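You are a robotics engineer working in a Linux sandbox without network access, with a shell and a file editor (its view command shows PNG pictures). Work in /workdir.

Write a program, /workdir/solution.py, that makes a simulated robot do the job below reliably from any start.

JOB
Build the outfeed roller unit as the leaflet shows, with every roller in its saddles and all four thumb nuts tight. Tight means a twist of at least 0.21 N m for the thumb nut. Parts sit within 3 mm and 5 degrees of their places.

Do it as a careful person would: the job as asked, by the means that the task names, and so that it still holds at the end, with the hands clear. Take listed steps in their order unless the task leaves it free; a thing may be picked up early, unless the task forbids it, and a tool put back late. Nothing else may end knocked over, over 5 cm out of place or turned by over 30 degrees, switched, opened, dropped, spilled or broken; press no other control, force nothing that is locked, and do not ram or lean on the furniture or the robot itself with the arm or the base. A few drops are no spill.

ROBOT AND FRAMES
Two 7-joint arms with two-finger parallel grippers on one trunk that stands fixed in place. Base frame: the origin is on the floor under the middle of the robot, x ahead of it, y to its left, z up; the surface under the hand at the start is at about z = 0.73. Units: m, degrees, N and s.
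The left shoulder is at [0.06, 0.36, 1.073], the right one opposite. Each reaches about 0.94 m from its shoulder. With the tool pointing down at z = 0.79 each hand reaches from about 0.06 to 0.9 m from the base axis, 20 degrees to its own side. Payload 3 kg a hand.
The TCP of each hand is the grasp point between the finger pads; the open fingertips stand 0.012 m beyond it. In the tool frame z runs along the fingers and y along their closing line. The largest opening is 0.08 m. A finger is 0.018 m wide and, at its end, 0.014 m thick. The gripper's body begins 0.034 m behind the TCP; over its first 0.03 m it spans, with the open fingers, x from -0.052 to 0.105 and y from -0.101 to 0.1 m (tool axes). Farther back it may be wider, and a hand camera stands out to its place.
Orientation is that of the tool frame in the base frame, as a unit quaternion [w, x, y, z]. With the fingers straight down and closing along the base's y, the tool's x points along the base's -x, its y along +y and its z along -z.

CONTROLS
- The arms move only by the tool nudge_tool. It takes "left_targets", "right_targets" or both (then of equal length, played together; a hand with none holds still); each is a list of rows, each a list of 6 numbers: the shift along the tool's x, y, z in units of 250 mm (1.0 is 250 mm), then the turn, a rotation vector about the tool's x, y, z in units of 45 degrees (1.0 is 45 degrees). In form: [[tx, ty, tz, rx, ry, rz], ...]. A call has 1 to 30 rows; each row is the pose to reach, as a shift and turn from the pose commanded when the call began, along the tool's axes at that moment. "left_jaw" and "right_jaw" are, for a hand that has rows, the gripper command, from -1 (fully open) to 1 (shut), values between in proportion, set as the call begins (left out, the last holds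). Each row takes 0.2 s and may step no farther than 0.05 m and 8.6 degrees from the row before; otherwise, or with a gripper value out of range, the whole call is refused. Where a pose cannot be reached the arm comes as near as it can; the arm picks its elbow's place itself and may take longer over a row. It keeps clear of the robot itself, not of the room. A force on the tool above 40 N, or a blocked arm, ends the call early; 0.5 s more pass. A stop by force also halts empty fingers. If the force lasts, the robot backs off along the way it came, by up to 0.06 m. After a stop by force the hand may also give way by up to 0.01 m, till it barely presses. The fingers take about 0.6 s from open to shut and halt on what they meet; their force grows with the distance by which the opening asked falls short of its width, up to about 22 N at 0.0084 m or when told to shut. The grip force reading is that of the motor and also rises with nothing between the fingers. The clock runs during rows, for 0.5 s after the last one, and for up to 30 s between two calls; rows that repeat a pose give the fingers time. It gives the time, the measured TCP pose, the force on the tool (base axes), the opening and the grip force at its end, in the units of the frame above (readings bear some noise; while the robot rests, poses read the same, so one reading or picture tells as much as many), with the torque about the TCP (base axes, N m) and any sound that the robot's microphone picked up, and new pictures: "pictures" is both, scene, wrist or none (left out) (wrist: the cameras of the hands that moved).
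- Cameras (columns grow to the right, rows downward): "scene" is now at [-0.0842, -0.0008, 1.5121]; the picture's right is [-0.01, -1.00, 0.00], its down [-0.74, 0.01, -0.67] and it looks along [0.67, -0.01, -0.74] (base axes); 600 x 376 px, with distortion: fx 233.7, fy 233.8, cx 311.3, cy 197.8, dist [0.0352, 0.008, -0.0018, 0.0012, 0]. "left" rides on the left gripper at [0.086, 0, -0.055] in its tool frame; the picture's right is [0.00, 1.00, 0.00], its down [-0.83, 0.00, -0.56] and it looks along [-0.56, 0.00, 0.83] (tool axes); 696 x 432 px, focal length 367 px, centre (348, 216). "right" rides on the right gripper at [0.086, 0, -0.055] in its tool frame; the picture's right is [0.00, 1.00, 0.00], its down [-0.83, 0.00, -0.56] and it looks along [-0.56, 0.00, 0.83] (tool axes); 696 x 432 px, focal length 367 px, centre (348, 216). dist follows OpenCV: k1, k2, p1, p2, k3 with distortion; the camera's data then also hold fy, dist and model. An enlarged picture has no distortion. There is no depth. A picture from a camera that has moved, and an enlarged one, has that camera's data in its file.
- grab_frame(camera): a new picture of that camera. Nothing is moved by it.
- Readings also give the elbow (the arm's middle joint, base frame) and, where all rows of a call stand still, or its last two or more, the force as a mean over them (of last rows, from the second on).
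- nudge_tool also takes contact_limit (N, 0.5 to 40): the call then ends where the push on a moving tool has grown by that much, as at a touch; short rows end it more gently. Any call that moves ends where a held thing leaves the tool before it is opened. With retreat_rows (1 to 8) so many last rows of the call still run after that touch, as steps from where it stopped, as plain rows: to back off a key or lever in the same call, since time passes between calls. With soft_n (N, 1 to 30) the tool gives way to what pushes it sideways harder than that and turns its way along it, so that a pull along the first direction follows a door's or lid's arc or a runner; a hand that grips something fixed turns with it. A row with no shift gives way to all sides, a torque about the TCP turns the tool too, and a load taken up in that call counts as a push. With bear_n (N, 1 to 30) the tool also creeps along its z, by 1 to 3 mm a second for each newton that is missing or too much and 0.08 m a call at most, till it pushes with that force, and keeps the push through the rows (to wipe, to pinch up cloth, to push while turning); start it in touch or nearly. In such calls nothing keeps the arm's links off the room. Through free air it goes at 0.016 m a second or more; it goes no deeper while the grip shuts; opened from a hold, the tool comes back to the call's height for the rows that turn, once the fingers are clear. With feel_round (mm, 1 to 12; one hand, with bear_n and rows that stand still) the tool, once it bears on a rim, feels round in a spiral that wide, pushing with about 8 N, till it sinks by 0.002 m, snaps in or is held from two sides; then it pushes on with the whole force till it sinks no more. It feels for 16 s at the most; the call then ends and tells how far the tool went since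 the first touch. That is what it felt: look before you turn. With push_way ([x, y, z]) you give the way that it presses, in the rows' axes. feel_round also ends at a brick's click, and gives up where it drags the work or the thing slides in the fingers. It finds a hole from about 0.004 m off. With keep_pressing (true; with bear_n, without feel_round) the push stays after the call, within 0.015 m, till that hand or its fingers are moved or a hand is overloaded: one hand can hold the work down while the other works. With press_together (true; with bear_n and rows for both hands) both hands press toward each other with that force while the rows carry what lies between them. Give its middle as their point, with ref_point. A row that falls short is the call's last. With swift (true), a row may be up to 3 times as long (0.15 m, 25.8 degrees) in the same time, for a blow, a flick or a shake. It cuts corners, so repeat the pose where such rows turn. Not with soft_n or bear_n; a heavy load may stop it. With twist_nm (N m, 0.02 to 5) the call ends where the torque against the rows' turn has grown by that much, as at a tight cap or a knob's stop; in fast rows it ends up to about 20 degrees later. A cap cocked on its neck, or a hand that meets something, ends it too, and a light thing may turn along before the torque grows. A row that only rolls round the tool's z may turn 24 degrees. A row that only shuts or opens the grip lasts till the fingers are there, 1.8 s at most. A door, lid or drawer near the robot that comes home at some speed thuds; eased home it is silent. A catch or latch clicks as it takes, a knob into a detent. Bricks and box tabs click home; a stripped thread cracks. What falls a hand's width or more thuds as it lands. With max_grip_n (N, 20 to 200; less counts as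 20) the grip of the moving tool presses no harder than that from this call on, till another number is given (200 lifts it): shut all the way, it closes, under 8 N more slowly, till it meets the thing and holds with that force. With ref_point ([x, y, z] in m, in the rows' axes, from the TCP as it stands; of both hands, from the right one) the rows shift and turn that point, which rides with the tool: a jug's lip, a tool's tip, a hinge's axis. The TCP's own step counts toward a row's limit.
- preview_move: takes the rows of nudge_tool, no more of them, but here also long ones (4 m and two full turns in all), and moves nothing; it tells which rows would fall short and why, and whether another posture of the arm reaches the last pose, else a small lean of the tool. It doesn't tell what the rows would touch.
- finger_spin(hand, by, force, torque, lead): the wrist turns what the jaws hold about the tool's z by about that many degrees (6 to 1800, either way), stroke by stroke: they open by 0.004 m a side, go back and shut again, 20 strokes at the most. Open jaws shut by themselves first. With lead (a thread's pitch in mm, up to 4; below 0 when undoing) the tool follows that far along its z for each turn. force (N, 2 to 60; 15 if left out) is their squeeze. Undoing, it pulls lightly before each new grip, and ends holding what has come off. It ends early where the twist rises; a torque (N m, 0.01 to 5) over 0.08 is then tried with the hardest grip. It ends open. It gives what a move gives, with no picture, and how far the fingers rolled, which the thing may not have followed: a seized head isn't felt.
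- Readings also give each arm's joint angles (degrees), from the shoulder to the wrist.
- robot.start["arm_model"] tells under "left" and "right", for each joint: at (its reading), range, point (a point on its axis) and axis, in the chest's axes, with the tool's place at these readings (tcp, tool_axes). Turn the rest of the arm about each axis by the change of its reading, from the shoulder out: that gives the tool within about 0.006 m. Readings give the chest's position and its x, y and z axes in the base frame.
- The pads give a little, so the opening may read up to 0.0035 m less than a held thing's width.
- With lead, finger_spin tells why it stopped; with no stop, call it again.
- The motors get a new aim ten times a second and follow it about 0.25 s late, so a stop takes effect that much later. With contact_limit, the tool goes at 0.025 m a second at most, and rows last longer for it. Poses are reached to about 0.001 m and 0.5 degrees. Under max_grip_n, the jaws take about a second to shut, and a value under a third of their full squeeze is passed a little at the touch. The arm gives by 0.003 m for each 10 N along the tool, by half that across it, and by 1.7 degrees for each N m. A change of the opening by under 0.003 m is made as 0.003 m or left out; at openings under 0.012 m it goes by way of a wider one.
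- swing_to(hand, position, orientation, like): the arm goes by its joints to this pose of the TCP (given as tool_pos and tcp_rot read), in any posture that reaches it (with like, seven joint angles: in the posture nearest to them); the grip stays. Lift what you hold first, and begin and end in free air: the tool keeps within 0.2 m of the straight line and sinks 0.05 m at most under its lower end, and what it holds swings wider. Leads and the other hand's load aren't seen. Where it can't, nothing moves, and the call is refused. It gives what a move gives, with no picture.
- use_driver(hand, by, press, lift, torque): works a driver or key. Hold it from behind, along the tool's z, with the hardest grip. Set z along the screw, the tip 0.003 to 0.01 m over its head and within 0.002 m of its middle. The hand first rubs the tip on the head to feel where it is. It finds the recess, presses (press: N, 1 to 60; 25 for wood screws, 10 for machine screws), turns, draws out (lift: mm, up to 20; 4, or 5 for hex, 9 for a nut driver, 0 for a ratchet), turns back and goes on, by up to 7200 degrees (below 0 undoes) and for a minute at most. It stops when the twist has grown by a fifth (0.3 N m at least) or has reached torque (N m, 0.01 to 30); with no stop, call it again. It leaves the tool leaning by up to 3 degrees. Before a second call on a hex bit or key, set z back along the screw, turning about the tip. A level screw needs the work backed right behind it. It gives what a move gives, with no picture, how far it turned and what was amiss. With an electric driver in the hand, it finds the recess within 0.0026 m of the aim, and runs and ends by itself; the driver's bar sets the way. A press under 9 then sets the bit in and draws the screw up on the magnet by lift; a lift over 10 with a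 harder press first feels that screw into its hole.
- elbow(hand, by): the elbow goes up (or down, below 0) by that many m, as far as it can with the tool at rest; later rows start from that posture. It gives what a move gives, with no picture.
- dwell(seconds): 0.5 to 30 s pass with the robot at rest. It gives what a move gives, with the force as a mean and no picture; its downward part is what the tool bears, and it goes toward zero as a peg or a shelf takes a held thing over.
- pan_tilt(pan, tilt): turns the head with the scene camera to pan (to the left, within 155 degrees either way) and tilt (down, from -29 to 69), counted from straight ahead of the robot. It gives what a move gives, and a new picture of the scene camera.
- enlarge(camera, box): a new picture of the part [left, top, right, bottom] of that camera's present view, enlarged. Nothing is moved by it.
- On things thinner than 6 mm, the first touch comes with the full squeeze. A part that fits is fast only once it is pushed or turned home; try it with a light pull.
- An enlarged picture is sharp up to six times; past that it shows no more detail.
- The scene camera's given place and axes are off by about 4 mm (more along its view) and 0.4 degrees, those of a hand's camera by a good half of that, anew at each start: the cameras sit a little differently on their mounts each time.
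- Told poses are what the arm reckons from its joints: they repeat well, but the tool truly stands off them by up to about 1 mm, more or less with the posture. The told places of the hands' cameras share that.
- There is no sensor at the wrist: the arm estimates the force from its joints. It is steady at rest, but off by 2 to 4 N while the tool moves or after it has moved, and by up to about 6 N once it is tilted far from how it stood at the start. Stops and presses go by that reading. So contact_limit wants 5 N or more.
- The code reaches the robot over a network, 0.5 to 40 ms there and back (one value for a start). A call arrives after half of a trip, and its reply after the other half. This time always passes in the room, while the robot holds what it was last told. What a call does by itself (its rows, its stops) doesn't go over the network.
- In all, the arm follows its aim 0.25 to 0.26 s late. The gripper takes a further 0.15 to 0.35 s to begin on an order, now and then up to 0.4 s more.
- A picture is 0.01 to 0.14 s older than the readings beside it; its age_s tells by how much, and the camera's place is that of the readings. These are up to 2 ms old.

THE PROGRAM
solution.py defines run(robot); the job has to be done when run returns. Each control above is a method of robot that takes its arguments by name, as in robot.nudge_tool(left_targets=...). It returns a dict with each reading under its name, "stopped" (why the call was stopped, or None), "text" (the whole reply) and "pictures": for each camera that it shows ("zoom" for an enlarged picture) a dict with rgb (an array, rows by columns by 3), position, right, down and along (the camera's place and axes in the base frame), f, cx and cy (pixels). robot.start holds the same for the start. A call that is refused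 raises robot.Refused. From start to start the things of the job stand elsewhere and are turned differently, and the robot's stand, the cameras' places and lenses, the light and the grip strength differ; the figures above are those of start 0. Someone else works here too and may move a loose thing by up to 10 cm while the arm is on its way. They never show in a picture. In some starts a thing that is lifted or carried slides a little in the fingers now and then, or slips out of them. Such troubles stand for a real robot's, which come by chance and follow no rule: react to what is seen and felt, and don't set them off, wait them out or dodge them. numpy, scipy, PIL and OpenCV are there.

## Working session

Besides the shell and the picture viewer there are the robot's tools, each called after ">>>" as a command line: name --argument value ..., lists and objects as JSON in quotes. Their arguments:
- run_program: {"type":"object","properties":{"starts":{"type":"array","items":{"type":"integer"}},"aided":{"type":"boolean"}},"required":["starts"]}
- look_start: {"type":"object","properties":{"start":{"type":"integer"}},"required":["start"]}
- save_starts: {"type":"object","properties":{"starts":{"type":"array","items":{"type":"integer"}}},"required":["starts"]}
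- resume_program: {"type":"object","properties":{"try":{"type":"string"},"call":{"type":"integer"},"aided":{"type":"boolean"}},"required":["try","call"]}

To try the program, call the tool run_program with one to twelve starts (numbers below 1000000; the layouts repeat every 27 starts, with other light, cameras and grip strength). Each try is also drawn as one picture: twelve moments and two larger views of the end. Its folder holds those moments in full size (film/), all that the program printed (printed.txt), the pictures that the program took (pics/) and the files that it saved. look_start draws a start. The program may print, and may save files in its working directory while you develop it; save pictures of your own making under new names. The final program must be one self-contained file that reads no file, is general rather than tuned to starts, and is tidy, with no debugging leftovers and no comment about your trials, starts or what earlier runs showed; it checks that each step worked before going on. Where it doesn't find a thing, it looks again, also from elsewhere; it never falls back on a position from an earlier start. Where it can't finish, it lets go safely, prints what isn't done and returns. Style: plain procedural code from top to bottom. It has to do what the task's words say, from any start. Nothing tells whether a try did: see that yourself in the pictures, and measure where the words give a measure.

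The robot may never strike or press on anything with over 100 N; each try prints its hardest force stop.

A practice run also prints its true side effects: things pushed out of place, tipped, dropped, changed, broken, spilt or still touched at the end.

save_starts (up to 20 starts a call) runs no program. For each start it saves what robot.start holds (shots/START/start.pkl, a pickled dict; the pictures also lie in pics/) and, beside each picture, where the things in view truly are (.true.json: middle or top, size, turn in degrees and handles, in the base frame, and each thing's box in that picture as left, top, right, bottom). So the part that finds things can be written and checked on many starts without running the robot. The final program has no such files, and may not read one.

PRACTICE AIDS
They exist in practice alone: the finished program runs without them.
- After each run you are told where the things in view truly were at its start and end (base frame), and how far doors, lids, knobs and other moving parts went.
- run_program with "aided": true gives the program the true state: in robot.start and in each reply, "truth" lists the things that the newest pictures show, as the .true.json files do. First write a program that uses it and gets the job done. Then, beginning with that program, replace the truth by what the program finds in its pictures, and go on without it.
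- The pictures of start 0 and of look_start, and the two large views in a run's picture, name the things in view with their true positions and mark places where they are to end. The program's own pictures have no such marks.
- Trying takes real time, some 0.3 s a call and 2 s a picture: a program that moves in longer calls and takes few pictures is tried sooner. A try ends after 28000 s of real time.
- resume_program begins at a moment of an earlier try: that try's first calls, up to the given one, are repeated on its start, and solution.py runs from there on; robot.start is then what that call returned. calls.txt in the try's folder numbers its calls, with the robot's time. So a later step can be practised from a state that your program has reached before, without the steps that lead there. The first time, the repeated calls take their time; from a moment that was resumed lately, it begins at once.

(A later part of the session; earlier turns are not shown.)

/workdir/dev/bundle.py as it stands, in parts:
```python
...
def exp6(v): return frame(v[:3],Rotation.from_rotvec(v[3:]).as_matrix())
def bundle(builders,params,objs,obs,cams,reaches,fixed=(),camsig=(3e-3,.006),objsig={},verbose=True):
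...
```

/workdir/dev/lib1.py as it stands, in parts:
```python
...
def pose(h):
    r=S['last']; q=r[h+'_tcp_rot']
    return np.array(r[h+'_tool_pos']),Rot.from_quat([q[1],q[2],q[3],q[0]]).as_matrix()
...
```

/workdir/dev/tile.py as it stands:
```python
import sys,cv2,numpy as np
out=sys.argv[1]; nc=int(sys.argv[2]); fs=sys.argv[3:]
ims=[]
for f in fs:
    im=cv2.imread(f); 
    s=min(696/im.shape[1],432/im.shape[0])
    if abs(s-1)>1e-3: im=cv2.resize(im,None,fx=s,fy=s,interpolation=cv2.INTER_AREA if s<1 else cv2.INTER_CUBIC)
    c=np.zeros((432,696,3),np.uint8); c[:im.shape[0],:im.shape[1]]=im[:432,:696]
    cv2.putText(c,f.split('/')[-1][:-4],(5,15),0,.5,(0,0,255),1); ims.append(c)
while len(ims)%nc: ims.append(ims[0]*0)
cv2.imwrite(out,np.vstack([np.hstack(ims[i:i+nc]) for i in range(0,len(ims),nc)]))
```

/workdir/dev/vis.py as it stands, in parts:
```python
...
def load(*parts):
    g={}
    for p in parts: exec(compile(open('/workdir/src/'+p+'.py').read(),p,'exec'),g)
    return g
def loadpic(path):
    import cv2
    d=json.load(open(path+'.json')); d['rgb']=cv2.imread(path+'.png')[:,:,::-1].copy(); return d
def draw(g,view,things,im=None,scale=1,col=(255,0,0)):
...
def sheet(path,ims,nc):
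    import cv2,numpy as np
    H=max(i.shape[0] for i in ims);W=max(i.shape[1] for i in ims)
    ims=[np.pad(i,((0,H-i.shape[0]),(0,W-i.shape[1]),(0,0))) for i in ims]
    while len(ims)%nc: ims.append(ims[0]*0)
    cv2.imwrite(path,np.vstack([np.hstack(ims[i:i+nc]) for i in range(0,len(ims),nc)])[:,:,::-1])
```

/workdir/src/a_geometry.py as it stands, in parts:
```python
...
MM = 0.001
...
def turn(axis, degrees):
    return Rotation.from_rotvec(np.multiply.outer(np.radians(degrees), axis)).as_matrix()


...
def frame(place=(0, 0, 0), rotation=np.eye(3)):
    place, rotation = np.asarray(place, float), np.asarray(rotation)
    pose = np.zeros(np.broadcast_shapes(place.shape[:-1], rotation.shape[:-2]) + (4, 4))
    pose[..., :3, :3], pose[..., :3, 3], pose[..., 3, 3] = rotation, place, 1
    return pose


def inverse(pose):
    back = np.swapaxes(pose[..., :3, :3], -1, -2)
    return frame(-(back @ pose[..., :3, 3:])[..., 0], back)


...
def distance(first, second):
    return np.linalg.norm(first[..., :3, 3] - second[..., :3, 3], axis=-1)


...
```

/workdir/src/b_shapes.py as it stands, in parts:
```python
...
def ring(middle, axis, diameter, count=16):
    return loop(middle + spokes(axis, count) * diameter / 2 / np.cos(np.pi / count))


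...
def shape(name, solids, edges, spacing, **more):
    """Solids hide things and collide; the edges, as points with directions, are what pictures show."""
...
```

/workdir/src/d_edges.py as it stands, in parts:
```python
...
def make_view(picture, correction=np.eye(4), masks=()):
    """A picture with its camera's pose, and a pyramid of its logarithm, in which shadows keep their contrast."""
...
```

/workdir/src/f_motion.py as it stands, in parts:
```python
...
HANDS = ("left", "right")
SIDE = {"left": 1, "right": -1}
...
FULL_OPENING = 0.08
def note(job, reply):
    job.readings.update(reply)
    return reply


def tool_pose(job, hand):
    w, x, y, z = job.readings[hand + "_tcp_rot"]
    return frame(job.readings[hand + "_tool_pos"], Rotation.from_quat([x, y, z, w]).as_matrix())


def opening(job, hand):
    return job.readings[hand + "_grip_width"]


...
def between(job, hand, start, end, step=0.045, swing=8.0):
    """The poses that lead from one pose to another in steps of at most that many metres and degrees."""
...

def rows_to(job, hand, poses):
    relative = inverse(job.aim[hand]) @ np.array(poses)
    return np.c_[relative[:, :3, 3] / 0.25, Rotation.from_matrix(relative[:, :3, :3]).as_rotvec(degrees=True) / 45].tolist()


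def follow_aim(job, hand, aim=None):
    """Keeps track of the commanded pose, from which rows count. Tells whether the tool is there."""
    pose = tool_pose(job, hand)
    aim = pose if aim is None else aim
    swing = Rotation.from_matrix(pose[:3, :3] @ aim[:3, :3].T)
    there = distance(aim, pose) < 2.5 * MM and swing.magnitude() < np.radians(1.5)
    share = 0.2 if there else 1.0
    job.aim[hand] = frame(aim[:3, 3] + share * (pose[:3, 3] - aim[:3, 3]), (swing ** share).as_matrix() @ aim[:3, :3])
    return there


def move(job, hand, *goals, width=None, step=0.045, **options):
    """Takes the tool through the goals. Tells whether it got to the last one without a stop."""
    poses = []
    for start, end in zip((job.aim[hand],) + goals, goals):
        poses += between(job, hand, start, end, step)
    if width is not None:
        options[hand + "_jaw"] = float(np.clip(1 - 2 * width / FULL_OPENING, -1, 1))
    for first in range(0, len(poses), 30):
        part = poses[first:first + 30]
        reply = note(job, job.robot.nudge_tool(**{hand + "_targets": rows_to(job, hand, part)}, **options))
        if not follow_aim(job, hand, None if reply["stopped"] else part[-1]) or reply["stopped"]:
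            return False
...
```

View /workdir/v/a.png

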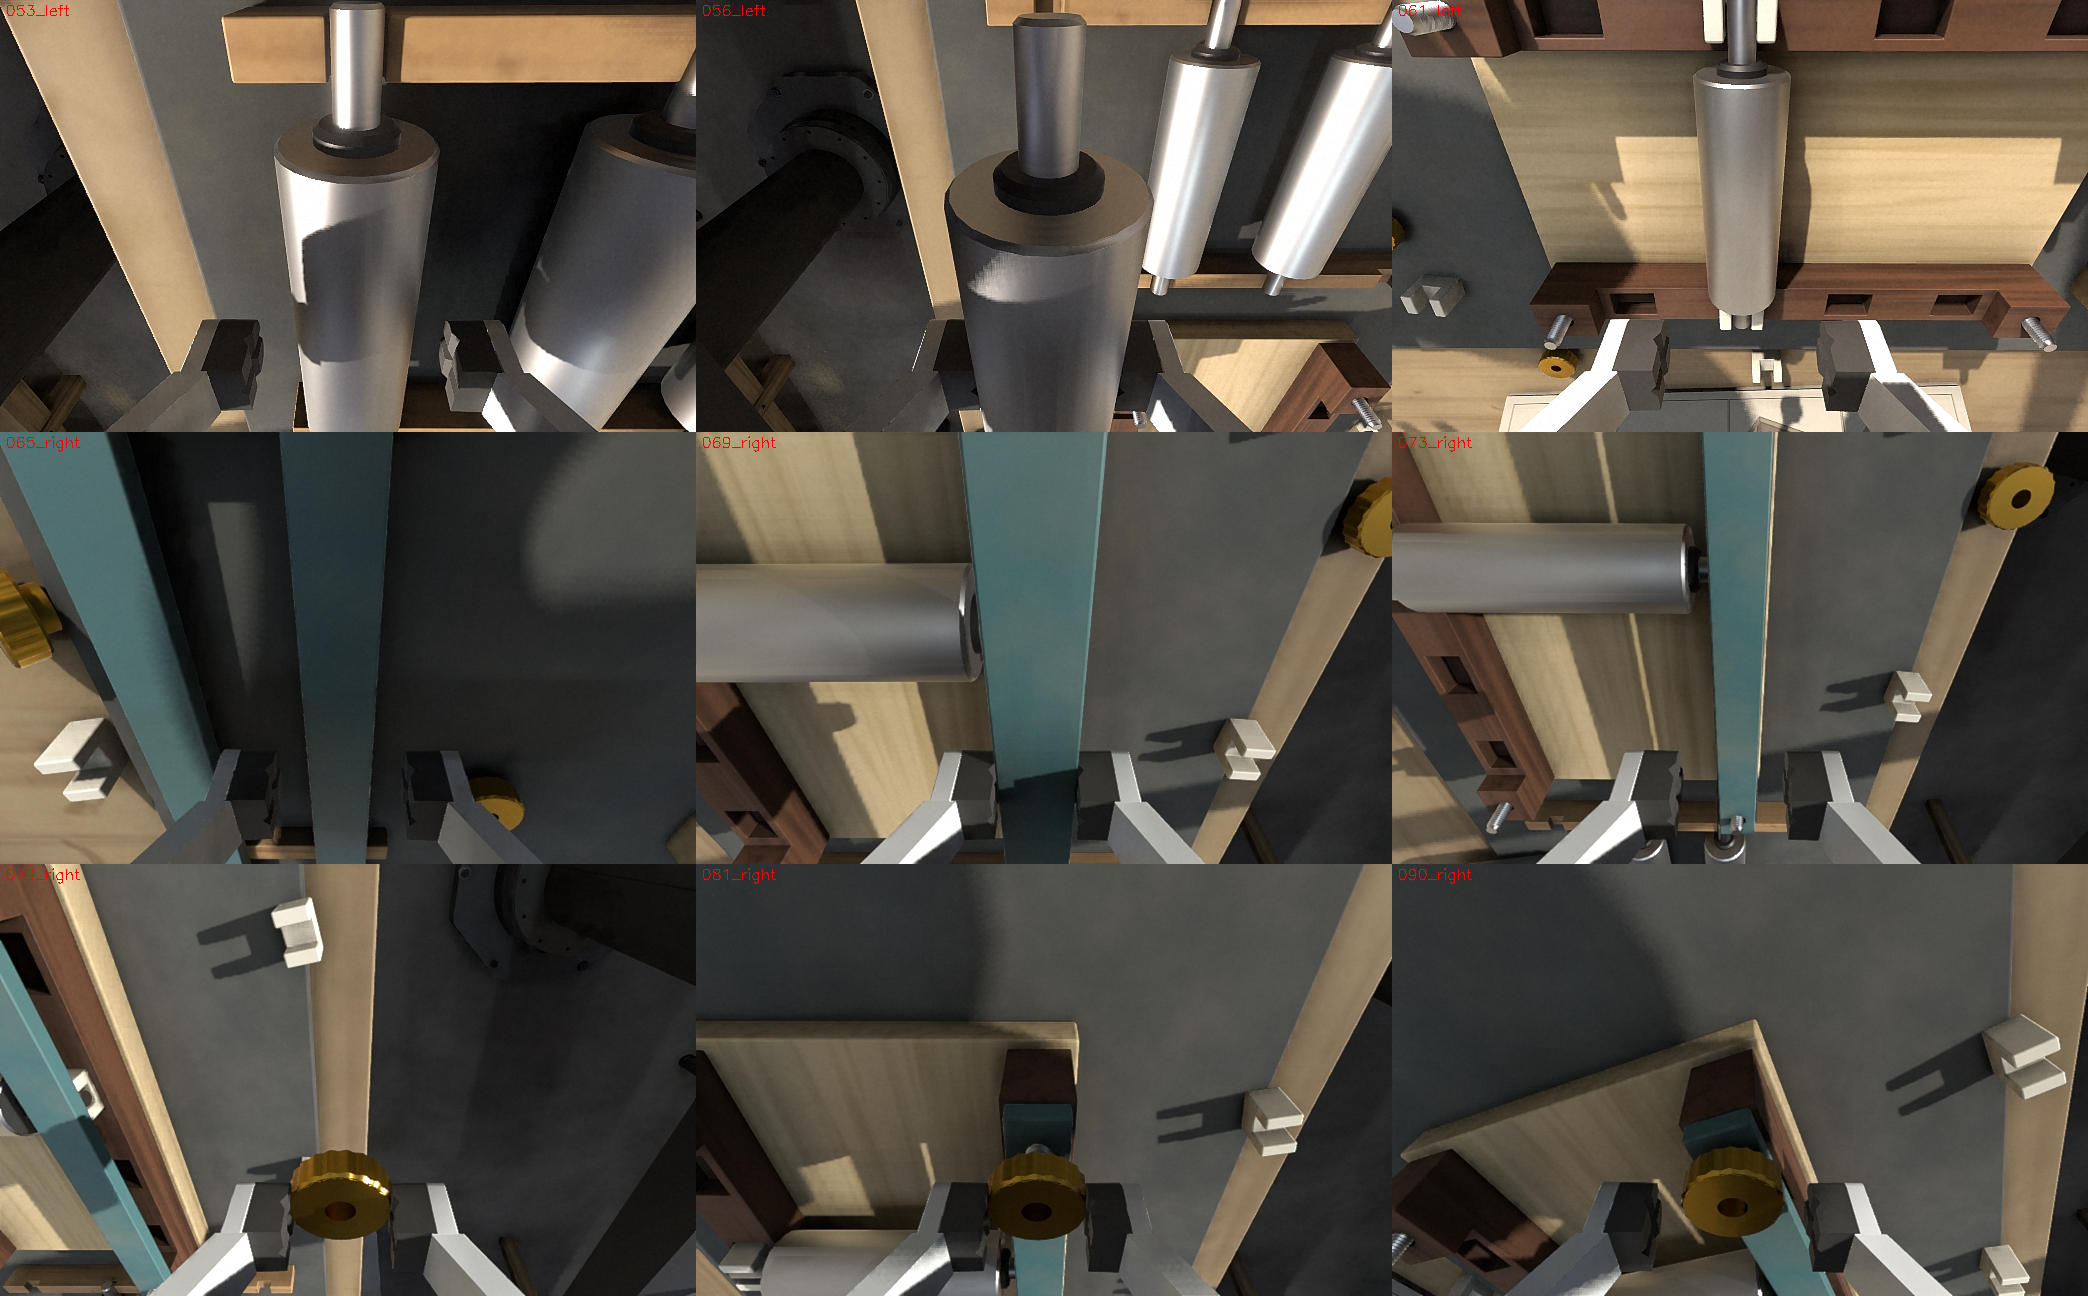

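```bash
cd /workdir; python3 - <<'EOF'
s=open('src/f_motion.py').read()
a=s.index('def rows_to'); 
s=s[:a]+'''def rows_to(job, hand, poses):
    relative = inverse(tool_pose(job, hand)) @ np.array(poses)
    return np.c_[relative[:, :3, 3] / 0.25, Rotation.from_matrix(relative[:, :3, :3]).as_rotvec(degrees=True) / 45].tolist()


def jaw_order(hand, width):
    return {} if width is None else {hand + "_jaw": float(np.clip(1 - 2 * width / FULL_OPENING, -1, 1))}


def move(job, hand, *goals, width=None, step=0.045, **options):
    """Takes the tool through the goals. Tells whether it got to the last one without a stop."""
    poses = []
    for start, end in zip((tool_pose(job, hand),) + goals, goals):
        poses += between(job, hand, start, end, step)
    poses.append(poses[-1])
    for part in np.array_split(poses, (len(poses) + 29) // 30):
        rows = {hand + "_targets": rows_to(job, hand, part)}
        reply = note(job, job.robot.nudge_tool(**rows, **jaw_order(hand, width), **options))
        if reply["stopped"] or distance(tool_pose(job, hand), part[-1]) > 6 * MM:
            return False
    return True


def set_jaws(job, hand, width, **options):
    note(job, job.robot.nudge_tool(**{hand + "_targets": [[0] * 6]}, **jaw_order(hand, width), **options))
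    return opening(job, hand)
'''
open('src/f_motion.py','w').write(s)
EOF
cat > dev/exp3.py <<'EOF'

def run(robot):
    job=Record(robot=robot,readings=dict(robot.start),aim={},shoulders={h:np.array([.06,.36*SIDE[h],1.073]) for h in HANDS})
    h='right'
    def show(tag):
        r=job.readings; R=tool_pose(job,h)
        print(tag,r['t'],'yaw %.1f'%np.degrees(np.arctan2(R[1,0],R[0,0])),'M',r[h+'_moment'],'w',r[h+'_grip_width'],r[h+'_tool_pos'],r[h+'_joint angles'][-1],r['stopped'])
    def roll(a,n=1,**kw):
        note(job,robot.nudge_tool(right_targets=[[0,0,0,0,0,a/45*(i+1)/n] for i in range(n)]+[[0,0,0,0,0,a/45]],**kw)); show('roll %g'%a)
    show('start')
    roll(3);roll(3);roll(-3);roll(-3)
    set_jaws(job,h,0); show('grip')
    for i in range(8): roll(-2)
    for i in range(6): roll(-4)
    for i in range(22): roll(3)
    set_jaws(job,h,.04); show('open')
    for t in (.3,.45,.6):
        r=note(job,robot.finger_spin(hand=h,by=360,force=15,torque=t,lead=1.25)); print(t,r['fingers rolled'],r['strokes'],r['text'].splitlines()[-1]); show('spun')
EOF
cat src/a_geometry.py src/f_motion.py dev/exp3.py > solution.py
```

```text
(no output)
```

>>> resume_program --try "008_start0" --call 74

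```text
start 0: the program ran to its end; ended at 391 s after 45 calls; force stops 0; side effects: none; picture: runs/009_start0/film.png
truly, at the start (base frame, m): side rail middle [0.531, 0.06, 0.756], turned -90.0 degrees; keeper strip middle [0.66, -0.252, 0.753], turned 0.0 degrees; side rail middle [0.805, 0.06, 0.756], turned -90.0 degrees; keeper strip middle [0.66, -0.307, 0.753], turned 0.0 degrees; nylon saddle middle [0.462, -0.239, 0.741], turned 62.0 degrees; nylon saddle middle [0.502, -0.153, 0.75], turned -85.0 degrees; nylon saddle middle [0.486, 0.129, 0.75], turned 84.0 degrees; nylon saddle middle [0.692, -0.355, 0.741], turned -169.0 degrees; nylon saddle middle [0.482, -0.04, 0.75], turned 102.0 degrees; nylon saddle middle [0.854, 0.052, 0.741], turned 93.0 degrees; nylon saddle middle [0.766, -0.179, 0.75], turned 81.0 degrees; nylon saddle middle [0.599, -0.181, 0.75], turned 25.0 degrees; steel roller middle [0.535, 0.341, 0.759], turned 0.0 degrees; steel roller middle [0.605, 0.341, 0.759], turned 0.0 degrees; steel roller middle [0.675, 0.341, 0.759], turned 0.0 degrees; steel roller middle [0.83, 0.37, 0.757], turned -77.0 degrees
truly, at the end (base frame, m): side rail middle [0.594, 0.059, 0.774], turned -90.0 degrees; keeper strip middle [0.594, 0.06, 0.795], turned 90.0 degrees; side rail middle [0.742, 0.06, 0.774], turned -90.0 degrees; keeper strip middle [0.66, -0.307, 0.753], turned 0.0 degrees; nylon saddle middle [0.462, -0.239, 0.741], turned 62.0 degrees; nylon saddle middle [0.594, 0.028, 0.78], turned -90.0 degrees; nylon saddle middle [0.486, 0.129, 0.75], turned 84.0 degrees; nylon saddle middle [0.692, -0.355, 0.741], turned -169.0 degrees; nylon saddle middle [0.482, -0.04, 0.75], turned 102.0 degrees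; nylon saddle middle [0.857, 0.051, 0.741], turned 93.0 degrees; nylon saddle middle [0.766, -0.179, 0.75], turned 81.0 degrees; steel roller middle [0.669, 0.029, 0.785], turned 90.0 degrees; steel roller middle [0.605, 0.341, 0.759], turned 0.0 degrees; steel roller middle [0.675, 0.341, 0.759], turned 0.0 degrees; steel roller middle [0.83, 0.37, 0.757], turned -77.0 degrees; thumb nut middle [0.594, -0.069, 0.807], turned 178.0 degrees
-0.23, -0.05] w 0.0275 [0.595, -0.0684, 0.8215] -63.9 None
roll 3 297.4 yaw -76.9 M [0.29, -0.31, -0.08] w 0.0275 [0.595, -0.0684, 0.8215] -61.1 None
roll 3 298.3 yaw -79.8 M [0.25, -0.12, -0.05] w 0.0275 [0.595, -0.0684, 0.8214] -58.6 None
roll 3 299.2 yaw -82.7 M [0.16, -0.28, -0.03] w 0.0275 [0.595, -0.0684, 0.8214] -56.1 None
roll 3 300.2 yaw -85.7 M [0.19, -0.39, -0.13] w 0.0275 [0.5951, -0.0684, 0.8214] -53.5 None
roll 3 301.1 yaw -88.5 M [0.2, -0.39, 0.04] w 0.0275 [0.5951, -0.0685, 0.8214] -51.0 None
roll 3 302.0 yaw -91.8 M [0.18, -0.26, -0.01] w 0.0275 [0.5951, -0.0683, 0.8213] -47.8 None
roll 3 302.9 yaw -94.6 M [0.23, -0.27, 0.13] w 0.0275 [0.5951, -0.0684, 0.8213] -45.3 None
roll 3 303.8 yaw -97.7 M [0.27, -0.38, 0.06] w 0.0275 [0.5951, -0.0684, 0.8213] -42.7 None
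roll 3 304.8 yaw -100.6 M [0.32, -0.4, 0.11] w 0.0275 [0.5951, -0.0683, 0.8213] -40.2 None
roll 3 305.7 yaw -103.4 M [0.04, -0.35, 0.13] w 0.0275 [0.5952, -0.0683, 0.8213] -37.7 None
roll 3 306.6 yaw -106.3 M [0.23, -0.14, 0.19] w 0.0275 [0.5952, -0.0685, 0.8213] -35.3 None
roll 3 307.5 yaw -109.4 M [0.02, -0.35, 0.28] w 0.0277 [0.5952, -0.0683, 0.8213] -32.5 None
roll 3 308.4 yaw -112.3 M [-0.05, -0.33, 0.25] w 0.028 [0.5954, -0.0682, 0.8213] -30.0 None
roll 3 309.3 yaw -115.4 M [0.29, -0.19, 0.01] w 0.0283 [0.5952, -0.0683, 0.8213] -27.0 None
roll 3 310.2 yaw -118.4 M [0.04, -0.23, 0.21] w 0.0285 [0.5953, -0.0683, 0.8212] -24.3 None
roll 3 311.2 yaw -121.4 M [0.19, -0.32, 0.03] w 0.0286 [0.5954, -0.0681, 0.8212] -21.6 None
roll 3 312.1 yaw -124.5 M [0.1, -0.39, 0.0] w 0.0286 [0.5954, -0.0683, 0.8212] -19.1 None
roll 3 313.0 yaw -127.6 M [0.13, -0.34, -0.11] w 0.0286 [0.5954, -0.0683, 0.8212] -16.3 None
roll 3 313.9 yaw -130.5 M [0.12, -0.29, -0.17] w 0.0285 [0.5955, -0.0682, 0.8212] -13.7 None
roll 3 314.8 yaw -133.5 M [0.25, -0.48, 0.0] w 0.0285 [0.5955, -0.0684, 0.8212] -11.2 None
roll 3 315.8 yaw -136.8 M [0.03, -0.44, -0.05] w 0.028 [0.5955, -0.0685, 0.8211] -8.3 None
open 316.9 yaw -136.8 M [0.1, -0.37, -0.01] w 0.04 [0.5955, -0.0685, 0.8211] -8.3 None
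0.3 2.0 2 stopped: the twist at the wrist rose to the torque asked for
spun 328.5 yaw -145.9 M [0.23, -0.24, -0.04] w 0.0437 [0.5956, -0.0686, 0.8212] 0.2 the twist at the wrist rose to the torque asked for
0.45 360.0 4 strokes: 4
spun 360.6 yaw -146.7 M [-0.02, -0.22, -0.13] w 0.0426 [0.5951, -0.0691, 0.821] -2.0 None
0.6 360.0 4 strokes: 4
spun 391.4 yaw -147.4 M [0.03, -0.35, -0.08] w 0.0426 [0.594, -0.068, 0.8205] -0.9 None
```

```bash
cd /workdir; head -26 runs/009_start0/printed.txt | cut -c1-140; python3 dev/tile.py v/a.png 2 runs/008_start0/pics/090_right.png $(ls runs/009_start0/film/*.png | tail -1)
```

```text
start 277.5 yaw -110.6 M [0.11, -0.28, -0.1] w 0.0427 [0.5952, -0.0683, 0.8215] -31.2 the twist at the wrist rose to the torque asked for
roll 3 278.4 yaw -114.0 M [0.05, -0.31, -0.08] w 0.0427 [0.5953, -0.0686, 0.8214] -28.4 None
roll 3 279.3 yaw -116.7 M [0.21, -0.22, -0.03] w 0.0427 [0.5953, -0.0686, 0.8213] -26.0 None
roll -3 280.2 yaw -113.8 M [0.09, -0.36, -0.15] w 0.0427 [0.5953, -0.0686, 0.8213] -28.5 None
roll -3 281.1 yaw -110.9 M [0.05, -0.46, -0.07] w 0.0427 [0.5952, -0.0684, 0.8213] -31.0 None
grip 282.8 yaw -110.7 M [0.03, -0.44, 0.08] w 0.0277 [0.5952, -0.0685, 0.8213] -31.2 None
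roll -2 283.7 yaw -109.1 M [0.15, -0.34, -0.18] w 0.0275 [0.5952, -0.0684, 0.8213] -32.6 None
roll -2 284.6 yaw -107.2 M [0.0, -0.3, -0.26] w 0.0275 [0.5951, -0.0684, 0.8213] -34.2 None
roll -2 285.5 yaw -105.2 M [0.13, -0.12, -0.3] w 0.0275 [0.5951, -0.0685, 0.8213] -36.1 None
roll -2 286.4 yaw -103.5 M [0.32, -0.28, -0.33] w 0.0275 [0.5951, -0.0685, 0.8213] -37.6 None
roll -2 287.3 yaw -101.4 M [0.12, -0.47, -0.47] w 0.0275 [0.5951, -0.0685, 0.8214] -39.5 None
roll -2 288.3 yaw -99.2 M [0.04, -0.54, -0.33] w 0.0275 [0.5951, -0.0685, 0.8214] -41.4 None
roll -2 289.2 yaw -97.3 M [0.27, -0.21, -0.25] w 0.0275 [0.5951, -0.0685, 0.8214] -43.1 None
roll -2 290.1 yaw -94.9 M [0.3, -0.41, -0.29] w 0.0275 [0.5951, -0.0685, 0.8214] -45.1 None
roll -4 291.0 yaw -91.1 M [0.21, -0.23, -0.09] w 0.0275 [0.595, -0.0685, 0.8214] -48.5 None
roll -4 291.9 yaw -86.9 M [0.14, -0.17, -0.27] w 0.0275 [0.595, -0.0685, 0.8214] -52.3 None
roll -4 292.8 yaw -83.1 M [0.2, -0.63, -0.18] w 0.0275 [0.595, -0.0685, 0.8214] -55.9 None
roll -4 293.8 yaw -78.8 M [0.19, -0.32, -0.05] w 0.0275 [0.595, -0.0684, 0.8214] -59.2 None
roll -4 294.7 yaw -74.9 M [0.22, -0.37, -0.14] w 0.0275 [0.5949, -0.0684, 0.8214] -62.6 None
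roll -4 295.6 yaw -70.9 M [0.16, -0.34, -0.1] w 0.0275 [0.5949, -0.0684, 0.8215] -66.5 None
roll 3 296.5 yaw -73.7 M [0.29, -0.23, -0.05] w 0.0275 [0.595, -0.0684, 0.8215] -63.9 None
roll 3 297.4 yaw -76.9 M [0.29, -0.31, -0.08] w 0.0275 [0.595, -0.0684, 0.8215] -61.1 None
roll 3 298.3 yaw -79.8 M [0.25, -0.12, -0.05] w 0.0275 [0.595, -0.0684, 0.8214] -58.6 None
roll 3 299.2 yaw -82.7 M [0.16, -0.28, -0.03] w 0.0275 [0.595, -0.0684, 0.8214] -56.1 None
roll 3 300.2 yaw -85.7 M [0.19, -0.39, -0.13] w 0.0275 [0.5951, -0.0684, 0.8214] -53.5 None
roll 3 301.1 yaw -88.5 M [0.2, -0.39, 0.04] w 0.0275 [0.5951, -0.0685, 0.8214] -51.0 None
```

```bash
cd /workdir; cat > dev/meas6.py <<'EOF'
import sys; sys.path.insert(0,'/workdir/dev')
from bundle import *
import bundle as B
cams=pickle.load(open('/workdir/dev/cams.pkl','rb')); c0={k:v for k,v in cams.items() if k[0]==0}
def roller(D=35,b=55,ad=10,L=82,cd=18,cl=59,f=33):
    e=[]
    for s in(-1,1): e+=ring((s*b,0,0),X,f,24)+ring((s*L,0,0),X,ad,10)
    return shape('r',[rod((-b+1,0,0),(b-1,0,0),D),rod((cl,0,0),(L,0,0),ad),rod((-L,0,0),(-cl,0,0),ad),rod((b,0,0),(cl,0,0),cd),rod((-cl,0,0),(-b,0,0),cd)],e,5.1)
params=dict(r=dict(D=35,b=56,ad=10,L=82,cd=17,cl=59,f=33.5))
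objs={}
for i in range(3): objs['r',i]=('r',frame((.535+.07*i,.341,.759),turn(Z,90)))
objs['r',3]=('r',frame((.669,.0295,.785)))
obs=[]
def add(path,h,keys,w=.08):
    p=loadpic(path); T=make_view(p).pose@inverse(B.CAMPOSE); q=Rotation.from_matrix(T[:3,:3]).as_quat()
    P=make_view(p,exp6(c0[0,h])).pose; p={**p,'position':P[:3,3],'right':P[:3,0],'down':P[:3,1],'along':P[:3,2]}
    obs.append((dict(pic=p,pos=T[:3,3],rot=[q[3],*q[:3]],w=w),(0,h),[('r',k) for k in keys]))
R='/workdir/runs/008_start0/pics/'
add(R+'053_left','left',[0,1],.052);add(R+'055_left','left',[0,1],.035);add(R+'056_left','left',[1,2],.035);add(R+'061_left','left',[3],.043)
add('/workdir/runs/003_start0/pics/021_left','left',[0,1,2]);add('/workdir/runs/003_start0/pics/000_left','left',[0,1,2])
cams={k:np.zeros(6) for k in c0}
B.bundle({'r':roller},params,objs,obs,cams,(2,1.5,1,.8,.6,.6),camsig=(1e-4,1e-4),fixed=[('r','cl')])
for k in objs: print(k,np.round(objs[k][1][:3,3]*1e3,1))
ims=[draw(g,make_view(x['pic']),[(roller(**params['r']),objs[k][1]) for k in keys]) for x,c,keys in [obs[i] for i in(0,3)]]
for s,i in ((0,None),(3,None)):
    d=pickle.load(open(f'/workdir/runs/006_start{s}/data.pkl','rb'))
    if s==0: print([(x['tag'],x['hand']) for x in d['D']])
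    ims.append([x for x in d['D'] if x['tag']=='scenez'][0]['pic']['rgb'])
    ims.append([x for x in d['D'] if x['tag']=='survey'][2]['pic']['rgb'])
sheet('/workdir/v/a.png',ims,2)
EOF
python3 dev/meas6.py
```

```text
reach 0.002 n 1083 med 0.5100013346490406
reach 0.0015 n 1039 med 0.15021836702890437
reach 0.001 n 1039 med 0.14241669487295716
reach 0.0008 n 1038 med 0.14008513799759065
reach 0.0006 n 1038 med 0.14490081084897638
reach 0.0006 n 1037 med 0.14577431166383492
r {'D': 36.2, 'b': 56.13, 'ad': 9.81, 'L': 81.54, 'cd': 18.49, 'cl': 59.0, 'f': 34.32}
('r', 0) [535.6 340.6 759.2]
('r', 1) [605.7 340.8 759.7]
('r', 2) [676.1 341.  759.1]
('r', 3) [670.   30.1 784.5]
[('scene', 'left'), ('scenez', 'left'), ('survey', 'left'), ('survey', 'left'), ('survey', 'left'), ('survey', 'left'), ('cal', 'left'), ('cal', 'left'), ('cal', 'left'), ('cal', 'left'), ('cal', 'left'), ('cal', 'left'), ('fing', 'left'), ('fingz', 'left'), ('fingz', 'left'), ('fing', 'left'), ('fingz', 'left'), ('fing', 'left'), ('fingz', 'left'), ('fingz', 'left'), ('survey', 'right'), ('survey', 'right'), ('survey', 'right'), ('survey', 'right'), ('cal', 'right'), ('cal', 'right'), ('cal', 'right'), ('cal', 'right'), ('cal', 'right'), ('cal', 'right'), ('fing', 'right'), ('fingz', 'right'), ('fingz', 'right'), ('fing', 'right'), ('fingz', 'right'), ('fing', 'right'), ('fingz', 'right'), ('fingz', 'right')]
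```

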